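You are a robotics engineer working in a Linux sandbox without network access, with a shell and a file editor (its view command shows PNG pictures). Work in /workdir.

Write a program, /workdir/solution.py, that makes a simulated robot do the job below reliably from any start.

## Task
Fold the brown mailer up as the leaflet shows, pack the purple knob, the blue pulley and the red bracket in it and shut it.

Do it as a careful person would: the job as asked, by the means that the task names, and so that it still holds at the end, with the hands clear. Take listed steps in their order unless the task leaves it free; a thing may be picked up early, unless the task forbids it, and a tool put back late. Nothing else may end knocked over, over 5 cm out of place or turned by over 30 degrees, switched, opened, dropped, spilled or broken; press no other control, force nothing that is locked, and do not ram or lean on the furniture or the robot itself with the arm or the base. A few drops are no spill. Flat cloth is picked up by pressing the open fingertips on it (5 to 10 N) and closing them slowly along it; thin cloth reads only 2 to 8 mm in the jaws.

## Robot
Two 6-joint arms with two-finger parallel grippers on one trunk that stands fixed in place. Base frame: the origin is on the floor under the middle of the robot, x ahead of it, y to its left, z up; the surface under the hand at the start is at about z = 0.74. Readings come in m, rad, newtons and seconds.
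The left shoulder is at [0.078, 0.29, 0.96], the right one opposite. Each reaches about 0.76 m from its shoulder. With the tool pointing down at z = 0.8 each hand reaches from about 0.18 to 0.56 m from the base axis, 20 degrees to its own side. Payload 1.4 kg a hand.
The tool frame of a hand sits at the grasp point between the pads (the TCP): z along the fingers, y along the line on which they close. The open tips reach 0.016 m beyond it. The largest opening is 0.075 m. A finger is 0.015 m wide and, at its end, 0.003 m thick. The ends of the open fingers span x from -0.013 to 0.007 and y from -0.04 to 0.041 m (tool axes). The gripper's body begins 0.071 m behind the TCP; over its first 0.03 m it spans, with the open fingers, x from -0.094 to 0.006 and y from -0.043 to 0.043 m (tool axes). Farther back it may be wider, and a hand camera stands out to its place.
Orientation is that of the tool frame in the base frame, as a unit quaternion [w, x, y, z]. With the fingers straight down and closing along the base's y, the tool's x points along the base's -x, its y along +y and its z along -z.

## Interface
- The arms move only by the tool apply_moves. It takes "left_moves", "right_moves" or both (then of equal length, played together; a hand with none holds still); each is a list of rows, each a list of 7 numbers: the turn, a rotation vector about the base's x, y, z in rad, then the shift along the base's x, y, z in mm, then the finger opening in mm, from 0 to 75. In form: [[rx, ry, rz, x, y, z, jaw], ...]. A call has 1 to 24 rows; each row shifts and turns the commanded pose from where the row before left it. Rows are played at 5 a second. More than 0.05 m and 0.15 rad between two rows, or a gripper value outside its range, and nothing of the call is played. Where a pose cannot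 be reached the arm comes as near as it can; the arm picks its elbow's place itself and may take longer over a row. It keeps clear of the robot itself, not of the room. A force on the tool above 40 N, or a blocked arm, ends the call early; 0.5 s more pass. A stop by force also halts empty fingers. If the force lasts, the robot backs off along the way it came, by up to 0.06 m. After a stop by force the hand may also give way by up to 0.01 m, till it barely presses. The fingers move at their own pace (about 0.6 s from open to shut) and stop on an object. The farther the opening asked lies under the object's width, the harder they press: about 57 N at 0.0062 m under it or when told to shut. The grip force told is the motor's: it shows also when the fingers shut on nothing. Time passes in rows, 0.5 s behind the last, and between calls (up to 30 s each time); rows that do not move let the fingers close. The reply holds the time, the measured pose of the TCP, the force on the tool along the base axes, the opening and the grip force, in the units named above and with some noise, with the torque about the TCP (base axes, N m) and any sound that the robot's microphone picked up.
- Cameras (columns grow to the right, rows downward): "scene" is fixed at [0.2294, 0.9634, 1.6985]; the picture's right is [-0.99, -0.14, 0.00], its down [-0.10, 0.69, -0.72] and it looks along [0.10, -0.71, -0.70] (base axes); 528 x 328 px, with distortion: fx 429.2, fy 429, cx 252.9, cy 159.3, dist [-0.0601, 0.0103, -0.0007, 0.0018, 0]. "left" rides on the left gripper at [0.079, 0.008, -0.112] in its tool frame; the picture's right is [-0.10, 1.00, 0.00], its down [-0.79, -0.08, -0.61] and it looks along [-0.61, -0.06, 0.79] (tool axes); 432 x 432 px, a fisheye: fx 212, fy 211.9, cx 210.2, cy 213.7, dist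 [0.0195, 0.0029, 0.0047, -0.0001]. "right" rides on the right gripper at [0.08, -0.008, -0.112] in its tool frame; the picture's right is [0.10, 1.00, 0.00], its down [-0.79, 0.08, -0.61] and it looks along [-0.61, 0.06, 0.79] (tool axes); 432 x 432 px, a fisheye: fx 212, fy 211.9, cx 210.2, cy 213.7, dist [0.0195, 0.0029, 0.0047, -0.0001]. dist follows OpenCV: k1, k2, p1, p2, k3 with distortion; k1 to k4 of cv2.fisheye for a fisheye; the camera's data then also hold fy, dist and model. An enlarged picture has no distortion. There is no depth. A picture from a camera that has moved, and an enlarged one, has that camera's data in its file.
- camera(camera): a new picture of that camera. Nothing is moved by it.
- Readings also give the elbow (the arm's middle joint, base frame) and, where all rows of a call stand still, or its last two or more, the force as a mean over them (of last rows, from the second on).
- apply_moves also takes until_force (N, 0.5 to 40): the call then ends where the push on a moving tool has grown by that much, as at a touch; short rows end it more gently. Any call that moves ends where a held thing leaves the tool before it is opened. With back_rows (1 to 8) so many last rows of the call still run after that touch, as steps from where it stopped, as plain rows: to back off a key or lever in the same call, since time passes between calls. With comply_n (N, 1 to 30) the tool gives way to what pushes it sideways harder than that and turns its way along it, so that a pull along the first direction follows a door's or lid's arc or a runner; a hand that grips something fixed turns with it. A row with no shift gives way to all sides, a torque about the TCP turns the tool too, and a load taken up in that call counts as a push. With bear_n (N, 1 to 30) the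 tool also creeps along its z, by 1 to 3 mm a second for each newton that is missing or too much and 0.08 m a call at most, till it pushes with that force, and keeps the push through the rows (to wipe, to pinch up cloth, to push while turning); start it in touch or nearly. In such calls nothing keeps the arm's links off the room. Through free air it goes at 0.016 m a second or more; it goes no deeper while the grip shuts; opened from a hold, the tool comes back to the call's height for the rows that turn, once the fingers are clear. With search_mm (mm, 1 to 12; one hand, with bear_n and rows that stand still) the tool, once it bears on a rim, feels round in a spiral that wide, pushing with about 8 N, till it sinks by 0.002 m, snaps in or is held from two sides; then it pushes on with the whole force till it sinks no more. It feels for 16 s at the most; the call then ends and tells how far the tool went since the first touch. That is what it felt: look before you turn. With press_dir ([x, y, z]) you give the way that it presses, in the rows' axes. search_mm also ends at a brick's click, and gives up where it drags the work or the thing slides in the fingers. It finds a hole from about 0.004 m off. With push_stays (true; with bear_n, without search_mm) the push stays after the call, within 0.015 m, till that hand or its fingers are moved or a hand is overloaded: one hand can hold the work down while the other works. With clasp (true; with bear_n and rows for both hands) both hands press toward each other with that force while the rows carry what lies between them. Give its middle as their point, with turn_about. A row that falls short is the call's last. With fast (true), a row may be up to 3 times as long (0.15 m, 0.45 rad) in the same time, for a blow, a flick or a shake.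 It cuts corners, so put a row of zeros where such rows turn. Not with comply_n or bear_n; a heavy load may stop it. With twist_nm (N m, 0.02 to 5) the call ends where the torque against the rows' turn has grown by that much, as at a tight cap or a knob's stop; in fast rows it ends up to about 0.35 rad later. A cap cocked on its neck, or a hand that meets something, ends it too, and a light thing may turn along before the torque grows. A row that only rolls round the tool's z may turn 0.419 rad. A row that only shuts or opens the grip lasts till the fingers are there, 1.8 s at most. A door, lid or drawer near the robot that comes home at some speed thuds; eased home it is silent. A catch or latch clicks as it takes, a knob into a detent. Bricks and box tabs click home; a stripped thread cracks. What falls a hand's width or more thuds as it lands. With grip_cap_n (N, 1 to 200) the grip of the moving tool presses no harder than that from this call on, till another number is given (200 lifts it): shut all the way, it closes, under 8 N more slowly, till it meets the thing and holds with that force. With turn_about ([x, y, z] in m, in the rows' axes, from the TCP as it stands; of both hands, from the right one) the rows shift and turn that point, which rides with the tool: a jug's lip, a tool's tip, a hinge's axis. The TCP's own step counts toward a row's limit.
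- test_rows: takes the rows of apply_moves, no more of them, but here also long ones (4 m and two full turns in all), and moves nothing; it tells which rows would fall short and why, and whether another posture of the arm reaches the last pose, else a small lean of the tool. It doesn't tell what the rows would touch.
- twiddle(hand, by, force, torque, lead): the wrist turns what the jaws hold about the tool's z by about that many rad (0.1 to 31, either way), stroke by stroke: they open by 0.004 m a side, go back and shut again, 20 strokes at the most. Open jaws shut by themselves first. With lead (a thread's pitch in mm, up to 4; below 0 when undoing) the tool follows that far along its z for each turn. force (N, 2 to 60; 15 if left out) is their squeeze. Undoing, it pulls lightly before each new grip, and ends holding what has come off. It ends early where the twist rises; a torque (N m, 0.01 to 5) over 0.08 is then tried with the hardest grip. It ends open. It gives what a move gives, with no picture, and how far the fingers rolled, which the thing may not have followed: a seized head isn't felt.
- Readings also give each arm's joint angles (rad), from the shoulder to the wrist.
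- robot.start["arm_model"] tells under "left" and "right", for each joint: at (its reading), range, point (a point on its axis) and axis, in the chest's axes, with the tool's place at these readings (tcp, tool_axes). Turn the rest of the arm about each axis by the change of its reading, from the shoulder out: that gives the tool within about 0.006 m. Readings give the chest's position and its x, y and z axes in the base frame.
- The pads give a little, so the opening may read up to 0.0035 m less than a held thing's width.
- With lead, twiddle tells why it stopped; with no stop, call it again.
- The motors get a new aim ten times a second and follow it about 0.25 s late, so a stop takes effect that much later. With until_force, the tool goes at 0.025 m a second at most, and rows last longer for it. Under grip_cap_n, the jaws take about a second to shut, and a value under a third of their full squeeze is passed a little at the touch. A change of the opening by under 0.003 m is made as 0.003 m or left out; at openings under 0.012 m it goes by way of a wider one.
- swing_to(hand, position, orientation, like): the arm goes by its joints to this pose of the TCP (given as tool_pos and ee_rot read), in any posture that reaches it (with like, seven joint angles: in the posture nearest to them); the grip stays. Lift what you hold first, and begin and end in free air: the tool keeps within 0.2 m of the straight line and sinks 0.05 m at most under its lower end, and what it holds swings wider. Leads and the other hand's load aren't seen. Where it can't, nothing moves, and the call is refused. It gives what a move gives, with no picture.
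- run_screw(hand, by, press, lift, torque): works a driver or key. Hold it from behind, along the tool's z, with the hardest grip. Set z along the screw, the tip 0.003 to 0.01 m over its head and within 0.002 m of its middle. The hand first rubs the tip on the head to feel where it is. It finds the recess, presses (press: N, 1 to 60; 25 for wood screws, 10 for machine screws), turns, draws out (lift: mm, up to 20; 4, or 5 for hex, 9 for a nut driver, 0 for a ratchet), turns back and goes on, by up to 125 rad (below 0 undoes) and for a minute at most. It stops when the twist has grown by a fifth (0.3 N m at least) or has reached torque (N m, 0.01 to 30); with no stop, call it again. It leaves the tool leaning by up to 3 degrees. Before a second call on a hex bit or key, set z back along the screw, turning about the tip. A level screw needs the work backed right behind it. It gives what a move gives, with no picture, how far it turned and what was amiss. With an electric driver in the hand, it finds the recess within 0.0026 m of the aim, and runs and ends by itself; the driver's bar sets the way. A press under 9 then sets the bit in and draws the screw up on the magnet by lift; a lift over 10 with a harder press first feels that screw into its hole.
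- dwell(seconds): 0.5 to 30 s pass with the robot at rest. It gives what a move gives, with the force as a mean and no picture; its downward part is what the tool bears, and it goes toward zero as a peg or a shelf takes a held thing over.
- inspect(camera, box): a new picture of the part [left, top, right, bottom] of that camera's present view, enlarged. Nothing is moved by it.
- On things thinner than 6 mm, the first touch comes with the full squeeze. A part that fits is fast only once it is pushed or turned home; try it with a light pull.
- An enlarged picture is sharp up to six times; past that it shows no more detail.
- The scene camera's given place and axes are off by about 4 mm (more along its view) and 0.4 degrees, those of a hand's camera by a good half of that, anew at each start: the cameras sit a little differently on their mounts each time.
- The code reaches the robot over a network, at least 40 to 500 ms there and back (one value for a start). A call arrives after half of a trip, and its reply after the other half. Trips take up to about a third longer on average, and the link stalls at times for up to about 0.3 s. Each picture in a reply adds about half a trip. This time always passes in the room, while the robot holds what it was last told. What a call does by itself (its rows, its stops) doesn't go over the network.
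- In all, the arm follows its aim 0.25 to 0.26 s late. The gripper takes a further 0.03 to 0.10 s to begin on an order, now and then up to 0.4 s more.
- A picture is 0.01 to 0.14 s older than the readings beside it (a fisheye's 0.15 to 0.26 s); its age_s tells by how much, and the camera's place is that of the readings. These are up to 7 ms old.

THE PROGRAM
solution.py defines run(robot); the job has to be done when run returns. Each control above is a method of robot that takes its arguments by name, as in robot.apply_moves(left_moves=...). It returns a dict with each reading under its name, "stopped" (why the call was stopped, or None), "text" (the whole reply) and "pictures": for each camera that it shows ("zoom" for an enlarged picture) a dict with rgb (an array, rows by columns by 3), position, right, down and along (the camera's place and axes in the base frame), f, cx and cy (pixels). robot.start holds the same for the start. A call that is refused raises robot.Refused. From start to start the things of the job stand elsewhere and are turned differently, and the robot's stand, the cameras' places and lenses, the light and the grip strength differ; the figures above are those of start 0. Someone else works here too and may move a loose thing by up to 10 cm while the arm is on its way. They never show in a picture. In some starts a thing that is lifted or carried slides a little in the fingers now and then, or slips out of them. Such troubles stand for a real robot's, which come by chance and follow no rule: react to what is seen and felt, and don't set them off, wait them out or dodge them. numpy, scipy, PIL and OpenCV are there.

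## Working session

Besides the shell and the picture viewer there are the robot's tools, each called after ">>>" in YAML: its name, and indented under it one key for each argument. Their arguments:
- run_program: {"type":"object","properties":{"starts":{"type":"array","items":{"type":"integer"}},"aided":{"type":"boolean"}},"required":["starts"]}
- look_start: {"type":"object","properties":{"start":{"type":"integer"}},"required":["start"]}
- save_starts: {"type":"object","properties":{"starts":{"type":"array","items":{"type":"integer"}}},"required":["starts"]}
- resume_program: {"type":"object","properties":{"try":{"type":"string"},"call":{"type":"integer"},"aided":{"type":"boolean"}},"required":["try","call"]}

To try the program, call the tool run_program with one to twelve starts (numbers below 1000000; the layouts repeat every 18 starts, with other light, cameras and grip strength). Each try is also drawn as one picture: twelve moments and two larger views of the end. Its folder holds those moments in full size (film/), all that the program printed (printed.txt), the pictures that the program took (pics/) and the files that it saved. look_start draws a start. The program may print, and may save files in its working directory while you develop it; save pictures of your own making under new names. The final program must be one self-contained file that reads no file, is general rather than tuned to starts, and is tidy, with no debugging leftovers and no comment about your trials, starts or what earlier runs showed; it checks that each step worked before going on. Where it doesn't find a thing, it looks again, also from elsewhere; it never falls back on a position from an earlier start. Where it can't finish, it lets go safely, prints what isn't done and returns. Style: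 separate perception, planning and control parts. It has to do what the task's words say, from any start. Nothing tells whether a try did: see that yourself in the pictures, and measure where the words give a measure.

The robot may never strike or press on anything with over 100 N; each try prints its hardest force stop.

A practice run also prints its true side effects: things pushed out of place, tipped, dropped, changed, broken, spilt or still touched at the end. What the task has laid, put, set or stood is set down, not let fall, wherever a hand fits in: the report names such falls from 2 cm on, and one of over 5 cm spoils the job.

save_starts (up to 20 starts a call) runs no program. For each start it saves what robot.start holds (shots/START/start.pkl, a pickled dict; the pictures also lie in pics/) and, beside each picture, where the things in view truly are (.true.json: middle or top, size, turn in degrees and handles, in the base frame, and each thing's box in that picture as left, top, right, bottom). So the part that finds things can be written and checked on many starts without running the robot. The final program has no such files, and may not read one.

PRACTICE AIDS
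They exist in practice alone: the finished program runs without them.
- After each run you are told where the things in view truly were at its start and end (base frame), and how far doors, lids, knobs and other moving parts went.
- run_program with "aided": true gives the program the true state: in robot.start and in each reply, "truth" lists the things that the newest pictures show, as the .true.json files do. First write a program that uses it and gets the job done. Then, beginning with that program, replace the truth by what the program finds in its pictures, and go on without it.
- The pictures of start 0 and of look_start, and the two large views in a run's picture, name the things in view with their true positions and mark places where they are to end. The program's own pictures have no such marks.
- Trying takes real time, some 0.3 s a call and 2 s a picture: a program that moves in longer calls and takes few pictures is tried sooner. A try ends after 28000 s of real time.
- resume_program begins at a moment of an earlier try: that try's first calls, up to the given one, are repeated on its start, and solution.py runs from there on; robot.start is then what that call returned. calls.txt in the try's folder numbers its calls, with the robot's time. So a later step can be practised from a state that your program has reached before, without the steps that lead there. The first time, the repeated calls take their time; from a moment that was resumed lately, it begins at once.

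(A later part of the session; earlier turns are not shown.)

```bash
cd /workdir; cat dev/geo.py dev/ctl.py dev/fast.py dev/body.py
```

```text
import numpy as np, cv2
from scipy.spatial.transform import Rotation as Rot
np.set_printoptions(precision=3,suppress=True,linewidth=200)
TABLE=740.0
THICK=2.8
def rotv(v): return Rot.from_rotvec(np.asarray(v,float)).as_matrix()
def vec(R): return Rot.from_matrix(R).as_rotvec()
def rx(d): return rotv([np.radians(d),0,0])
def ry(d): return rotv([0,np.radians(d),0])
def rz(d): return rotv([0,0,np.radians(d)])
def pose(R=None,p=(0,0,0)):
    T=np.eye(4)
    if R is not None: T[:3,:3]=R
    T[:3,3]=p
    return T
def inv(T): return pose(T[:3,:3].T,-T[:3,:3].T@T[:3,3])
def app(T,P): return np.asarray(P,float)@T[:3,:3].T+T[:3,3]
def unit(v):
    v=np.asarray(v,float); return v/np.linalg.norm(v,axis=-1,keepdims=True)
def about(p,axis,ang):
    R=rotv(np.asarray(axis,float)*ang); p=np.asarray(p,float); return pose(R,p-R@p)
def quat(q): return Rot.from_quat([q[1],q[2],q[3],q[0]]).as_matrix()
def tool_read(r,h): return pose(quat(r[h+'_ee_rot']),1000*np.array(r[h+'_tool_pos']))

class Cam:
    def __init__(s,p):
        s.rgb=p['rgb']; s.f=np.array([p['f'],p.get('fy',p['f'])]); s.c=np.array([p['cx'],p['cy']])
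        s.model=p.get('model','pin'); s.dist=np.array(p.get('dist',[0]*5),float)
        R=np.stack([p['right'],p['down'],p['along']],1); u,_,v=np.linalg.svd(R)
        s.T=pose(u@v,1000*np.array(p['position']))
    def proj_cam(s,X):
        X=np.asarray(X,float); k=s.dist
        if s.model=='fisheye':
            r=np.maximum(np.hypot(X[...,0],X[...,1]),1e-9); t=np.arctan2(r,X[...,2]); t2=t*t
            d=t*(1+t2*(k[0]+t2*(k[1]+t2*(k[2]+t2*k[3]))))
            xy=X[...,:2]*(d/r)[...,None]
        else:
            xy=X[...,:2]/np.maximum(X[...,2:],1e-6)
            if s.model=='radial':
                x,y=xy[...,0],xy[...,1]; r2=x*x+y*y; g=1+r2*(k[0]+r2*(k[1]+r2*k[4]))
                xy=np.stack([x*g+2*k[2]*x*y+k[3]*(r2+2*x*x),y*g+k[2]*(r2+2*y*y)+2*k[3]*x*y],-1)
        return xy*s.f+s.c
    def proj(s,P,T=None): return s.proj_cam(app(inv(s.T if T is None else T),P))
    def rays(s,px):
        xy=(np.asarray(px,float)-s.c)/s.f; k=s.dist
        if s.model=='fisheye':
            d=np.maximum(np.linalg.norm(xy,axis=-1),1e-9); t=d.copy()
            for _ in range(8):
                t2=t*t; t=d/(1+t2*(k[0]+t2*(k[1]+t2*(k[2]+t2*k[3]))))
            return np.concatenate([xy*(np.sin(t)/d)[...,None],np.cos(t)[...,None]],-1)
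        g=xy.copy()
        for _ in range(6):
            X=np.concatenate([g,np.ones(g.shape[:-1]+(1,))],-1)
            g=g+xy-(s.proj_cam(X)-s.c)/s.f
        return unit(np.concatenate([g,np.ones(g.shape[:-1]+(1,))],-1))
    def on_plane(s,px,z,T=None):
        T=s.T if T is None else T
        d=s.rays(px)@T[:3,:3].T
        return T[:3,3]+d*((z-T[2,3])/d[...,2])[...,None]

# panels: name -> (parent, hinge point, hinge axis, outline)
def _panels():
    P={}
    notch=[(-120+10.5*np.sin(a),10.5*np.cos(a)) for a in np.linspace(0,np.pi,7)]
    P['floor']=(None,None,None,[(-61.5,-98.2),(61.5,-98.2),(61.5,98.2),(-61.5,98.2)])
    P['front']=('floor',(-61.5,0),(0,1),[(-61.5,-95.3),(-61.5,95.3),(-120,95.3)]+notch+[(-120,-95.3)])
    P['back']=('floor',(61.5,0),(0,-1),[(61.5,-95.3),(119.2,-95.3),(119.2,95.3),(61.5,95.3)])
    P['lid']=('back',(119,0),(0,-1),[(119.2,-87.3),(238.6,-87.3),(238.6,87.3),(119.2,87.3)])
    arc=[(269+22*np.sin(a),-60.7-22*np.cos(a)) for a in np.linspace(0,np.pi/2,5)]
    P['tuck']=('lid',(238.6,0),(0,-1),[(238.6,-82.7)]+arc+[(u,-v) for u,v in arc[::-1]]+[(238.6,82.7)])
    for n,s in (('L',1),('R',-1)):
        m=lambda pts:[(u,s*v) for u,v in (pts if s>0 else pts[::-1])]
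        ear=[(64.8,95),(117.3,95),(115.3,127.8),(101.7,152.5),(68.7,152.5),(64.8,148.5)]
        P['bear'+n]=('back',(0,s*95),(s,0),m(ear))
        P['fear'+n]=('front',(0,s*95),(s,0),m([(-u-0.3,v) for u,v in ear[::-1]]))
        P['outer'+n]=('floor',(0,s*98.3),(s,0),m([(-61.5,98.2),(61.5,98.2),(63,103.5),(63,156.4),(-63,156.4),(-63,103.5)]))
        P['top'+n]=('outer'+n,(0,s*156.4),(s,0),m([(-58.7,156.4),(58.7,156.4),(58.7,163),(-58.7,163)]))
        P['inner'+n]=('top'+n,(0,s*163),(s,0),m([(-58.7,163),(58.7,163),(56,219),(44,219),(42,222.3),(22.7,222.3),(21,219),(-21,219),(-22.7,222.3),(-42,222.3),(-44,219),(-56,219)]))
        P['wing'+n]=('lid',(0,s*87),(s,0),m([(122,87.3),(231.7,87.3),(215,136),(172.7,136),(157.7,128.5),(144.3,120),(134.3,112),(127.7,103.5),(123.7,95)]))
    return {k:(a,b,c,np.array(d,float)) for k,(a,b,c,d) in P.items()}
PANELS=_panels()
TRUE={'front':'front wall','back':'back wall','lid':'lid','tuck':'tuck flap'}
for n,w in (('L','left'),('R','right')):
    TRUE.update({'bear'+n:w+' back ear','fear'+n:w+' front ear','outer'+n:w+' outer wall','top'+n:w+' wall top','inner'+n:w+' inner wall','wing'+n:w+' lid wing'})
def panel_poses(ang):
    """box frame: origin on the table under the floor's middle; panels lie z=0..THICK"""
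    T={}
    for k,(par,p,ax,_) in PANELS.items():
        T[k]=np.eye(4) if par is None else T[par]@about([p[0],p[1],THICK/2],[ax[0],ax[1],0],np.radians(ang.get(k,0)))
    return T
def truth_box(things):
    for t in things:
        if t['name']=='brown mailer':
            yaw=(t['yaw']+90+90)%180-90
            return pose(rz(yaw),[1000*t['centre'][0],1000*t['centre'][1],TABLE])
def outline_samples(step=6):
    pts=[];nrm=[]
    polys=[p[3].astype('f4') for p in PANELS.values()]
    for k,(_,_,_,poly) in PANELS.items():
        for a,b in zip(poly,np.roll(poly,-1,0)):
            L=np.linalg.norm(b-a)
            if L<8: continue
            d=(b-a)/L; n=np.array([d[1],-d[0]]); m=max(1,int((L-4)/step))
            for t in (np.arange(m)+.5)/m:
                p=a+d*(2+t*(L-4))
                if all(cv2.pointPolygonTest(q,tuple(map(float,p+n*o)),False)<0 for q in polys for o in (2,5,9)):
                    pts.append([*p,THICK]);nrm.append([*n,0])
    return np.array(pts),np.array(nrm)

class Kin:
    def __init__(s,model,chest=(0,0,960)):
        idx=[0,1,3,4,5,6]; s.idx=idx
        s.q0=np.array(model['at'])[idx]; s.rng=np.array(model['range'])[idx]
        s.pt=1000*np.array(model['point'])[idx]+chest; s.ax=unit(np.array(model['axis'])[idx])
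        R=np.array(model['tool_axes']).T; u,_,v=np.linalg.svd(R)
        s.T0=pose(u@v,1000*np.array(model['tcp'])+chest)
    def chain(s,q):
        T=np.eye(4); pts=[];axs=[]
        for i in range(6):
            pts.append(app(T,s.pt[i])); axs.append(T[:3,:3]@s.ax[i])
            T=T@about(s.pt[i],s.ax[i],q[i]-s.q0[i])
        return T@s.T0,np.array(pts),np.array(axs)
    def fk(s,q): return s.chain(q)[0]
    def jac(s,q):
        T,p,a=s.chain(q)
        return T,np.concatenate([np.cross(a,T[:3,3]-p),a],1).T
    def ik(s,T,q=None,it=40,rng=None,at=(0,0,16.)):
        """nearest joints; at a limit the point `at` is kept and the turn gives way. Returns q, mm short, degrees short"""
        q=(s.q0 if q is None else np.array(q)).copy(); rng=s.rng if rng is None else rng; q=np.clip(q,*rng.T)
        W=np.array([1,1,1,25,25,25.]); goal=app(T,at)
        for _ in range(it):
            F,p,a=s.chain(q); tip=app(F,at); J=np.concatenate([np.cross(a,tip-p),a],1).T*W[:,None]
            e=np.r_[goal-tip,vec(T[:3,:3]@F[:3,:3].T)]*W; free=np.ones(6,bool)
            for _ in range(3):
                dq=np.zeros(6); A=J[:,free]; dq[free]=np.linalg.solve(A.T@A+2*np.eye(free.sum()),A.T@e)
                hit=((q<=rng[:,0]+1e-9)&(dq<0))|((q>=rng[:,1]-1e-9)&(dq>0))
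                if not hit.any(): break
                free&=~hit
            if np.abs(dq).max()<2e-5: break
            q=np.clip(q+dq*min(1,0.25/np.abs(dq).max()),*rng.T)
        return q,(np.linalg.norm(e[:3]),np.degrees(np.linalg.norm(e[3:])/25))
from geo import *
from pnp import *
from scipy.optimize import least_squares
import pickle,time,os
DOWN=np.array([[-1.,0,0],[0,1,0],[0,0,-1]])
HANDS=('left','right'); SIDE={'left':1,'right':-1}
TIP=16.
def lerp(A,B,t):
    return pose(rotv(t*vec(B[:3,:3]@A[:3,:3].T))@A[:3,:3],A[:3,3]+t*(B[:3,3]-A[:3,3]))
def nsteps(A,B,mm=40,rad=0.13):
    return max(1,int(np.ceil(max(np.linalg.norm(B[:3,3]-A[:3,3])/mm,np.linalg.norm(vec(B[:3,:3]@A[:3,:3].T))/rad))))
P6=lambda x:pose(rotv(np.radians(x[3:])),x[:3])
class Arm:
    SAG=np.array([0,0.05,0.05,0.6,1.4,0])
    SIG=np.array([.3,.3,.4,4,4,4, 20,20,20,.6,.6,1.5, 2,2,4,.3,.3,.4])
    def __init__(s,start,h):
        s.h=h; s.kin=Kin(start['arm_model'][h]); s.x=np.zeros(18); s.obs=[]
        rd=tool_read(start,h); s.M=inv(rd)@Cam(start['pictures'][h]).T
        s.cmd=rd.copy(); s.q=s.kin.ik(rd)[0]; s.jaw=75.; s.goal=rd.copy(); s.qg=s.q.copy()
        s.lag=np.radians([.35,.8,.8,.6,.45,.45]); s.dir=np.zeros(6); s.bias=np.zeros(6); s.apply(s.x)
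    def apply(s,x):
        s.x=x; b=pose(None,s.kin.pt[0]); s.base=b@P6(x[6:12])@inv(b); s.mount=s.M@P6(x[12:])
    def gt(s,q):
        T,p,a=s.kin.chain(q)
        c=np.array([(p[1]+p[2])/2,(p[2]+p[3])/2,(p[3]+p[4])/2,p[4],app(T,[-40,0,-110])]); m=np.array([1.4,1,.45,.4,.75])*9.81e-3
        d=c[None]-p[:,None]; t=(-d[...,1]*a[:,None,0]+d[...,0]*a[:,None,1])*m
        return np.sum(t*(np.arange(1,6)[None]>=np.arange(6)[:,None]),1)
    def off(s,q): return np.radians(s.x[:6]+s.SAG*s.gt(q))
    def true(s,q=None):
        q=s.q if q is None else q
        return s.base@s.kin.fk(q+s.off(q))
    def solve(s,T,q):
        for _ in range(2):
            o=s.off(q); qt,e=s.kin.ik(inv(s.base)@T,q+o,rng=s.kin.rng+o[:,None]+[0.05,-0.05]); q=qt-o
        return q,e
    def fit(s):
        G=[np.radians(s.SAG*s.gt(q)) for q,_ in s.obs]
        def res(x):
            s.apply(x); r=[]
            for (q,C),g in zip(s.obs,G):
                F=s.base@s.kin.fk(q+np.radians(x[:6])+g); T=C@inv(s.mount)
                r.append(np.r_[(T[:3,3]-F[:3,3])/1.0,np.degrees(vec(T[:3,:3]@F[:3,:3].T))/0.2])
            return np.r_[np.ravel(r),x/s.SIG]
        o=least_squares(res,s.x,x_scale=s.SIG); s.apply(o.x)
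        s.goal=s.true(s.qg)
        return o.fun[:-18].reshape(-1,6)
class Ctl:
    def __init__(s,robot):
        s.robot=robot; s.start=s.r=robot.start; s.arm={h:Arm(robot.start,h) for h in HANDS}; s.calls=0; s.truth={}; s.seen(robot.start); s.trace=[]; s.npic=0; s.pic=robot.start['pictures']['left']
    def __getstate__(s):
        d={k:v for k,v in s.__dict__.items() if k not in('robot','start','trace')}; d['r']={k:v for k,v in s.r.items() if k!='pictures'}; return d
    def auto(s):
        if s.robot: os.makedirs('ck',exist_ok=True); pickle.dump(s,open(f'ck/{s.calls}.pkl','wb'))
    def save(s,name):
        if s.robot: pickle.dump(s,open(f'ck_{name}.pkl','wb'))
        s.log('CHECKPOINT',name,'call',s.calls)
    @staticmethod
    def load(robot,path):
        s=pickle.load(open(path,'rb')); s.robot=robot; s.trace=[]; return s
    def log(s,*a):
        with open('log.txt' if s.robot else '/dev/stdout','a') as f: print(f"[{s.calls} t={s.r.get('t',0):.0f} w={time.strftime('%M:%S')}]",*a,file=f)
    def seen(s,r):
        s.fresh=[]
        for t in r.get('truth',[]): s.truth[t['name']]=t; s.fresh.append(t['name'])
    def angles(s,*names):
        return {k:round(s.truth['brown mailer '+v]['now'],1) for k,v in TRUE.items() if 'brown mailer '+v in s.fresh and (k in names or (not names and abs(s.truth['brown mailer '+v]['now'])>0.5))}
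    def boxnow(s):
        t=s.truth['brown mailer']; return (t['centre'],t['yaw'],t['tilt'])
    def call(s,name,**kw):
        if s.robot is None:
            s.calls+=1
            for a in s.arm.values(): a.q=a.qg.copy()
            return dict(s.r,pictures={c:s.pic for c in ('left','right','scene','zoom')},stopped=None)
        r=getattr(s.robot,name)(**kw); s.calls+=1; s.seen(r)
        if 't' in r:
            s.r=r
            for h,a in s.arm.items(): a.q=a.kin.ik(tool_read(r,h),np.array(r[h+'_joint angles'])[a.kin.idx])[0]
            extra={k:v for k,v in r.items() if k not in('stopped','text','t','truth','pictures','chest position','chest axes') and not k.startswith(('left_','right_')) and 'joints allow' not in k and 'so far' not in k}
            if r['stopped'] or extra: s.log('!!',r['stopped'] or extra)
            if r['stopped'] and 'now the measured' in r['stopped']:
                for h,a in s.arm.items():
                    if h+'_moves' in kw: a.cmd=tool_read(r,h); a.qg=a.q.copy(); a.goal=a.true()
        return r
    def play(s,paths,ff=True,**opt):
        """paths: hand -> list of (true pose, jaw)"""
        n=max(len(p) for p in paths.values()); rows={}
        for h,p in paths.items():
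            a=s.arm[h]; p=list(p)+[p[-1]]*(n-len(p)); rows[h]=[]; ref=a.q.copy(); q=a.qg; worst=(1,None)
            for T,jaw in p:
                q,e=a.solve(T,q)
                if e[0]>3: raise RuntimeError(f'IK short {h} {e} {np.degrees(q)} {T[:3,3]}')
                if e[1]>worst[0]: worst=(round(e[1]),np.round(np.degrees(q)))
                d=q-ref; mv=np.abs(d)>np.radians(0.12); a.dir=np.where(mv,np.sign(d),a.dir*0.8); ref=np.where(mv,q,ref)
                qc=np.clip(q+(a.lag*a.dir if ff else 0)+a.bias,*a.kin.rng.T); C=a.kin.fk(qc); a.qc=qc
                turn=vec(C[:3,:3]@a.cmd[:3,:3].T); sh=C[:3,3]-a.cmd[:3,3]
                k=min(1,0.148/max(np.linalg.norm(turn),1e-9),49.5/max(np.linalg.norm(sh),1e-9)); turn*=k; sh*=k
                a.cmd=pose(rotv(turn)@a.cmd[:3,:3],a.cmd[:3,3]+sh)
                rows[h].append([*map(float,turn),*map(float,sh),float(jaw)])
            a.goal,a.jaw,a.qg=p[-1][0],p[-1][1],q
            if worst[0]>1: s.log('IK lean',h,worst)
        for k in range(0,n,24):
            r=s.call('apply_moves',**{h+'_moves':v[k:k+24] for h,v in rows.items()},**opt)
            if r['stopped']: break
        s.auto()
        return r
    def line(s,h,T,jaw=None,mm=35,rad=0.11,frm=None):
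        a=s.arm[h]; A=a.goal if frm is None else frm; n=nsteps(A,T,mm,rad)
        return [(lerp(A,T,(k+1)/n),a.jaw if jaw is None else jaw) for k in range(n)]
    def via(s,h,Ts,jaw=None,mm=35,rad=0.11):
        out=[]; A=s.arm[h].goal
        for T in Ts: out+=s.line(h,T,jaw,mm,rad,A); A=T
        return out
    def go(s,h,*Ts,jaw=None,mm=35,rad=0.11,**opt): return s.play({h:s.via(h,Ts,jaw,mm,rad)},**opt)
    def err(s,h):
        a=s.arm[h]; return app(a.true(),[0,0,TIP])-app(a.goal,[0,0,TIP])
    def look(s,h):
        return Cam(s.call('camera',camera=h)['pictures'][h])
    def snap(s,name,cam='scene',at=None,half=45):
        if at is None: p=s.call('camera',camera=cam)['pictures'][cam]
        else:
            c=s.scene if cam=='scene' else None
            x,y=c.proj(at); x=np.clip(x,half*1.6,528-half*1.6); y=np.clip(y,half,328-half)
            p=s.call('inspect',camera=cam,box=[int(x-half*1.6),int(y-half),int(x+half*1.6),int(y+half)])['pictures']['zoom']
        if s.robot is None: return p
        s.npic+=1; im=p['rgb'][:,:,::-1].copy(); cv2.putText(im,name,(4,16),0,0.55,(0,255,255),1,cv2.LINE_AA); cv2.imwrite(f's_{s.npic:03d}_{name}.png',im); return p
    def calib_shot(s,h,cam=None):
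        a=s.arm[h]; cam=cam or s.look(h)
        if s.robot is None: return
        q=a.kin.ik(cam.T@inv(a.M),a.q)[0]
        Tcb,n,e=fit_flat(cam,inv(a.true(q)@a.mount)@s.B)
        C=s.B@inv(Tcb); d=(C@inv(a.mount))[:3,3]-a.true(q)[:3,3]
        if n>60 and e<0.3: a.obs.append((q,C)); r=a.fit()
        s.log('calib',h,n,round(e,2),'pred err',np.round(d,1),np.round(a.x,1))
def tip_pose(R,p,at=(0,0,TIP)):
    return pose(R,np.asarray(p,float)-R@np.asarray(at,float))
def hand_R(yaw,lean=0,to=0):
    """yaw: where the blade's back points (0 = ahead); the tip is leaned by lean degrees toward azimuth to"""
    return rz(to)@ry(-lean)@rz(-to)@rz(yaw)@DOWN
PARK={'left':pose(rz(-20)@DOWN,[300,330,1020]),'right':pose(rz(20)@DOWN,[300,-330,1020])}
def calibrate(C):
    for h in HANDS: C.calib_shot(h,Cam(C.start['pictures'][h]))
    views=[((20,110,120),-10,25,-90),((10,120,110),-90,10,0),((30,130,130),-60,45,-80),((20,100,130),-30,8,180),((60,110,120),30,25,0)]
    for p,yaw,lean,to in views:
        C.play({h:C.line(h,pose(hand_R(s*yaw,lean,s*to),app(C.B,np.array(p)*[1,s,1]))) for h,s in SIDE.items()})
        for h in HANDS: C.calib_shot(h)
def status(C,tag,*hs):
    s=' '.join(f"{h[0]}:tip{np.round(app(inv(C.B)@C.arm[h].true(),[0,0,TIP]),1)} err{np.round(C.B[:3,:3].T@C.err(h),1)} F{np.round(C.B[:3,:3].T@C.r[h+'_wrist_force'])}" for h in hs)
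    t=C.truth['brown mailer']; b=inv(C.B)@truth_box([t])
    C.log(tag,s,C.angles(),'box',np.round(b[:2,3]),round(np.degrees(vec(b[:3,:3])[2])),t['tilt'])
def bp(C,p,yaw,lean=0,to=0,at=(0,0,TIP)):
    return C.B@tip_pose(hand_R(yaw,lean,to),p,at)
from body import *
from scipy.spatial import cKDTree
def poly_dist(P,poly):
    a=poly; d=np.roll(poly,-1,0)-a; w=P[:,None,:2]-a; t=np.clip((w*d).sum(-1)/(d*d).sum(-1),0,1)
    e=np.linalg.norm(w-t[...,None]*d,axis=-1).min(1)
    cross=((w[...,1]<0)!=(w[...,1]<d[:,1]))&(w[...,0]<d[:,0]*w[...,1]/np.where(d[:,1]==0,1e-9,d[:,1]))
    e[cross.sum(1)%2==1]=0
    return np.hypot(e,np.maximum(np.abs(P[:,2]-THICK/2)-THICK/2,0))
def cloud(C,h,T,jaw):
    a=C.arm[h]; q,e=a.solve(T,a.kin.ik(T,np.radians([30,30,90,50,90,0]))[0]); T=a.true(q); H=hand_points(jaw)
    A=app(a.base,arm_points(a.kin,q+a.off(q)))
    return np.concatenate([app(T,H),A]),np.r_[H[:,2],np.full(len(A),-300)],q,e
def check(C,tag,ang,**hs):
    out=[tag]; cl={}
    PT=panel_poses(ang)
    for h,(T,jaw) in hs.items():
        P,z,q,e=cloud(C,h,T,jaw); cl[h]=P; far=z<-15
        d={k:poly_dist(app(inv(C.B@PT[k]),P[far]),v[3]).min() for k,v in PANELS.items()}
        pl=np.hypot(np.maximum(P[:,0]-160,0),np.maximum(P[:,2]-850,0)).min()
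        out.append(f"{h[0]} q{np.round(np.degrees(q)).astype(int).tolist()} e{e[1]:.0f} tbl{P[far,2].min()-TABLE:.0f} plat{pl:.0f} "+' '.join(f'{k}:{v:.0f}' for k,v in d.items() if v<15))
    if len(cl)==2: out.append(f"hh{cKDTree(cl['left']).query(cl['right'])[0].min():.0f}")
    print(' | '.join(out))
def render(C,ang,views=((200,30),(270,20),(180,89)),size=420,**hs):
    PT=panel_poses(ang); ims=[]
    for az,el in views:
        V=np.array([[0,1,0],[0,0,-1],[-1,0,0]])@ry(el)@rz(-az); im=np.full((size,size,3),255,np.uint8); sc=size/620; items=[]
        pr=lambda P:(P-[40,0,90])@V.T*sc+[size/2,size/2,0]
        for k,v in PANELS.items():
            Q=pr(app(PT[k],np.c_[v[3],np.full(len(v[3]),THICK/2)])); cv2.fillPoly(im,[np.int32(Q[:,:2])],(170,205,230)); items.append(Q)
        for Q in items: cv2.polylines(im,[np.int32(Q[:,:2])],True,(30,60,110),1)
        for h,(T,jaw) in hs.items():
            for p in pr(app(inv(C.B),cloud(C,h,T,jaw)[0])): cv2.circle(im,(int(p[0]),int(p[1])),0,(0,0,200) if h=='left' else (200,0,0),1)
        ims.append(im)
    return np.hstack(ims)
def HR(yaw,side=0,fore=0):
    """yaw: azimuth of the blade's back; fore: tip leans toward the blade's back; side: tip leans to its left (tool +y)"""
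    return rz(yaw)@rx(side)@ry(-fore)@DOWN
def hp(C,p,yaw,side=0,fore=0,y=0,x=None):
    if x is None: x=4 if fore>3 else -7 if fore<-3 else -1.5
    return C.B@tip_pose(HR(yaw,side,fore),p,(x,y,TIP))
def route(C,h,pts,mm=12,rad=0.08):
    """pts: (T,jaw[,mm])"""
    a=C.arm[h]; A,j0=a.goal,a.jaw; out=[]
    for p in pts:
        T,j=p[0],p[1]; n=nsteps(A,T,p[2] if len(p)>2 else mm,rad)
        out+=[(lerp(A,T,(k+1)/n),j0+(j-j0)*(k+1)/n) for k in range(n)]; A,j0=T,j
    return out
def fork(C,H,az,a,r,lean,J,flip=1,dz=0,fore=0):
    """outer pad's tip edge at angle a, radius r from hinge point H; az: outward azimuth"""
    o=rz(az)[:,0]; p=np.asarray(H,float)+r*(np.cos(np.radians(a))*o+[0,0,np.sin(np.radians(a))])+[0,0,dz]
    return hp(C,p,az-90*flip,-lean*flip,fore,flip*J/2),J
"""analytic IK + signed clearances (box frame, left-hand view)"""
from mv import *
from scipy.spatial import ConvexHull
RNG=np.array([[-148,173],[-88,118],[2,175],[-88,88],[2,178],[-118,118.]])
L2=264.; L3=np.hypot(245,60); A3=np.arctan2(60,245)
def ik_left(T):
    """T in the base frame for the left arm. returns q (deg), shoulder, elbow, j4, W, axis5, axis4, reach margin"""
    W=app(T,[-44,0,-166.3]); az=np.arctan2(W[1]-300,W[0]-60); er=np.array([np.cos(az),np.sin(az),0]); et=np.array([-er[1],er[0],0]); ez=np.array([0,0,1.])
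    z=T[:3,2]; phi=np.arctan2(z[2],z@er); yaw=np.arcsin(np.clip(z@et,-1,1))
    if phi>1.6: phi-=2*np.pi
    d=np.cos(phi)*er+np.sin(phi)*ez; up=-np.sin(phi)*er+np.cos(phi)*ez
    J4=W-74*d; S=np.array([60,300,960.])+20*er; w=J4-S; r,hh=w@er,w[2]; D=np.hypot(r,hh)
    c=np.clip((D*D+L2*L2-L3*L3)/(2*D*L2),-1,1); e2=np.arctan2(hh,r)+np.arccos(c); E=S+L2*(np.cos(e2)*er+np.sin(e2)*ez)
    e3=np.arctan2((J4-E)[2],(J4-E)@er)-A3
    x=T[:3,0]; q6=np.arctan2(-x@np.cross(up,z),-x@up)
    q=np.degrees([-az,np.pi/2-e2,e2-e3,e3-phi,np.pi/2+yaw,q6])
    return q,S,E,J4,W,up,et,L2+L3-D
def hull(P):
    e=ConvexHull(P).equations; return np.unique(np.round(e,4),axis=0)
_F=hull(FINGER)
def sd_box(P,x,y,z):
    lo=np.array([x[0],y[0],z[0]]); hi=np.array([x[1],y[1],z[1]]); d=np.maximum(lo-P,P-hi)
    return np.linalg.norm(np.maximum(d,0),axis=1)+np.minimum(d.max(1),0)
def sd_cyl(P,a,b,r):
    a=np.asarray(a,float); d=np.asarray(b,float)-a; L=np.linalg.norm(d); d=d/L; t=(P-a)@d; rad=np.linalg.norm(P-a-t[:,None]*d,axis=1)-r; ax=np.abs(t-L/2)-L/2
    return np.hypot(np.maximum(rad,0),np.maximum(ax,0))+np.minimum(np.maximum(rad,ax),0)
class Hand:
    def __init__(s,h,T,jaw):
        s.h,s.T,s.jaw=h,T,jaw; M=np.eye(4) if h=='left' else np.diag([1,-1,1,1.])
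        s.q,*g,s.reach=ik_left(M@T@M); S,E,J4,W,up,et=[v*np.diag(M)[:3] for v in g]; s.W=W
        s.cyl={'j5':(W+20*up,W+85*up,31),'j4':(J4-35*et,J4+35*et,33),'l4':(J4,W+45*up,25),'fore':(E,J4,33),'elb':(E-45*et,E+45*et,40)}
    def margin(s): return min(np.min(s.q-RNG[:,0]),np.min(RNG[:,1]-s.q),s.reach/2)
    def parts(s,P):
        Q=app(inv(s.T),P); o={}
        for n,sg in (('f+',1),('f-',-1)):
            A=Q*[1,sg,1]-[0,s.jaw/2,0]; o[n]=(A@_F[:,:3].T+_F[:,3]).max(1)
            o['rail'+n[1]]=sd_box(A,(-92,6),(-46,36),(-71,-61))
        o['palm']=sd_box(Q,(-96,8),(-45,45),(-96,-71)); o['tube']=sd_cyl(Q,(-44,0,-96),(-44,0,-196),30)
        o['cam']=np.minimum(sd_box(Q,(-14,75),(-14,14),(-128,-116)),sd_box(Q,(66,98),(-24,24),(-138,-100)))
        for k,c in s.cyl.items(): o[k]=sd_cyl(P,*c)
        return o
    def points(s):
        from body import _tube
        return np.concatenate([app(s.T,hand_points(s.jaw)[::2])]+[_tube(*c,24) for c in s.cyl.values()])
def _samples(poly,step=12):
    E=[a+(b-a)*t for a,b in zip(poly,np.roll(poly,-1,0)) for t in np.arange(0,1,step/max(np.linalg.norm(b-a),step))]
    lo,hi=poly.min(0),poly.max(0); G=[(u,v) for u in np.arange(lo[0]+8,hi[0]-4,16) for v in np.arange(lo[1]+8,hi[1]-4,16) if cv2.pointPolygonTest(poly.astype('f4'),(float(u),float(v)),False)>0]
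    P=np.array(E+G); return np.c_[P,np.full(len(P),THICK/2)]
SAMP={k:_samples(v[3]) for k,v in PANELS.items()}
def box_cloud(B,ang):
    PT=panel_poses(ang); return np.concatenate([app(B@PT[k],v) for k,v in SAMP.items()]),np.concatenate([[k]*len(v) for k,v in SAMP.items()])
def report(B,ang,hands,touch=(),cloud=None):
    """name -> clearance; fingers may touch the panels in `touch` and the floor"""
    P,lab=cloud or box_cloud(B,ang); o={}; pts={}; ok=np.isin(lab,list(touch)+['floor'])|(P[:,2]<TABLE+3)
    for H in hands:
        c=H.h[0]; o[c+'.joint']=H.margin(); pts[H.h]=Q=H.points()
        for k,d in H.parts(P).items():
            if k[0]=='f' and len(k)==2: d=np.where(ok,99,d+4)
            i=d.argmin(); o[f'{c}.{k}/{lab[i]}']=d[i]-1.4
        Z=app(inv(H.T),Q)[:,2]; o[c+'.tbl']=Q[Z<-25,2].min()-TABLE
        o[c+'.plat']=np.hypot(np.maximum(Q[:,0]-160,0),np.maximum(Q[:,2]-850,0)).min()-10
    if len(hands)==2:
        for k,d in hands[0].parts(pts[hands[1].h]).items(): o['hh.'+k]=d.min()-4
    return o
def brief(o,lim=15): return ' '.join(f'{k}:{v:.0f}' for k,v in sorted(o.items(),key=lambda t:t[1]) if v<lim)
def search(f,x0,sig,lo,hi,n=40,pop=24,seed=0):
    g=np.random.default_rng(seed); m=np.array(x0,float); s=np.array(sig,float); best=(f(m),m)
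    for it in range(n):
        X=np.clip(m+s*g.standard_normal((pop,len(m))),lo,hi); v=np.array([f(x) for x in X]); i=np.argsort(-v)[:pop//4]
        if v[i[0]]>best[0]: best=(v[i[0]],X[i[0]])
        s=0.75*s+0.25*np.sqrt(((X[i]-m)**2).mean(0)); m=X[i].mean(0)
    return best
def soft(vals,t=3):
    v=np.array(list(vals)); return v.min()-t*np.log(np.exp(-(v-v.min())/t).sum())
def std(x=395,y=0,yaw=0): return pose(rz(yaw),[x,y,TABLE])
def hand(B,h,p,**kw):
    a=aim(B,SIDE[h],p,**kw); return Hand(h,a.T,a.jaw)
if __name__=='__main__':
    C=Mv.load(None,27,53); g=np.random.default_rng(0)
    for h in HANDS:
        for _ in range(3):
            q=np.radians([20,20,90,40,90,0]+g.uniform(-40,40,6)); H=Hand(h,C.arm[h].kin.fk(q),0); print(h,np.round(H.q-np.degrees(q),1))
    t=time.time(); B=std(); cl=box_cloud(B,dict(back=80))
    for _ in range(20): o=report(B,None,[hand(B,'left',(-120,0,0),yaw=-90,lean=(0,20)),hand(B,'right',(20,30,3),yaw=-90,lean=(0,36))],cloud=cl)
    print((time.time()-t)/20,brief(o))
from geo import *
def _box(x,y,z,step=14):
    g=[np.linspace(a,b,max(2,int(np.ceil((b-a)/step))+1)) for a,b in (x,y,z)]
    P=np.stack(np.meshgrid(*g,indexing='ij'),-1); m=np.ones(P.shape[:3],bool); m[1:-1,1:-1,1:-1]=False
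    return P[m]
def _tube(a,b,r,step=16):
    a,b=np.array(a,float),np.array(b,float); d=unit(b-a); e=unit(np.cross(d,[0.31,0.57,0.76])); f=np.cross(d,e)
    t=np.linspace(0,2*np.pi,max(6,int(2*np.pi*r/step)),endpoint=False); ring=r*(np.cos(t)[:,None]*e+np.sin(t)[:,None]*f)
    n=max(2,int(np.linalg.norm(b-a)/step)+2)
    return np.concatenate([(np.linspace(a,b,n)[:,None]+ring).reshape(-1,3),[a,b]])
def _finger():
    z=np.array([16,8,0,-10,-20,-30,-41,-47,-60.]); back=np.array([-7,-15,-23,-32,-42,-52,-70,-92,-92.]); th=np.array([2.5,4,5.5,9,13,18,22,24,24])
    return np.array([(x,y,zz) for zz,b,t in zip(z,back,th) for x in np.linspace(b,5,int((5-b)/10)+2) for y in (0,t)])
FINGER=_finger()
PALM=np.concatenate([_box((-96,8),(-45,45),(-96,-71)),_tube((-44,0,-96),(-44,0,-196),30),_box((-14,75),(-14,14),(-128,-116)),_box((66,98),(-24,24),(-138,-100))])
RAIL=_box((-92,6),(-46,36),(-71,-61),20)
def hand_points(jaw):
    f=np.concatenate([FINGER,RAIL])+[0,jaw/2,0]
    return np.concatenate([f,f*[1,-1,1],PALM])
def arm_points(kin,q):
    T,p,a=kin.chain(q); W=app(T,[-44,0,-166]); d=unit(p[4]-W)
    return np.concatenate([_tube(W+20*d,W+85*d,31,22),_tube(p[3]-35*a[3],p[3]+35*a[3],33,22),_tube(p[3],W+45*d,25,22),_tube(p[2],p[3],33,30),_tube(p[2]-45*a[2],p[2]+45*a[2],40,30),_tube(p[1],p[2],35,30)])
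```

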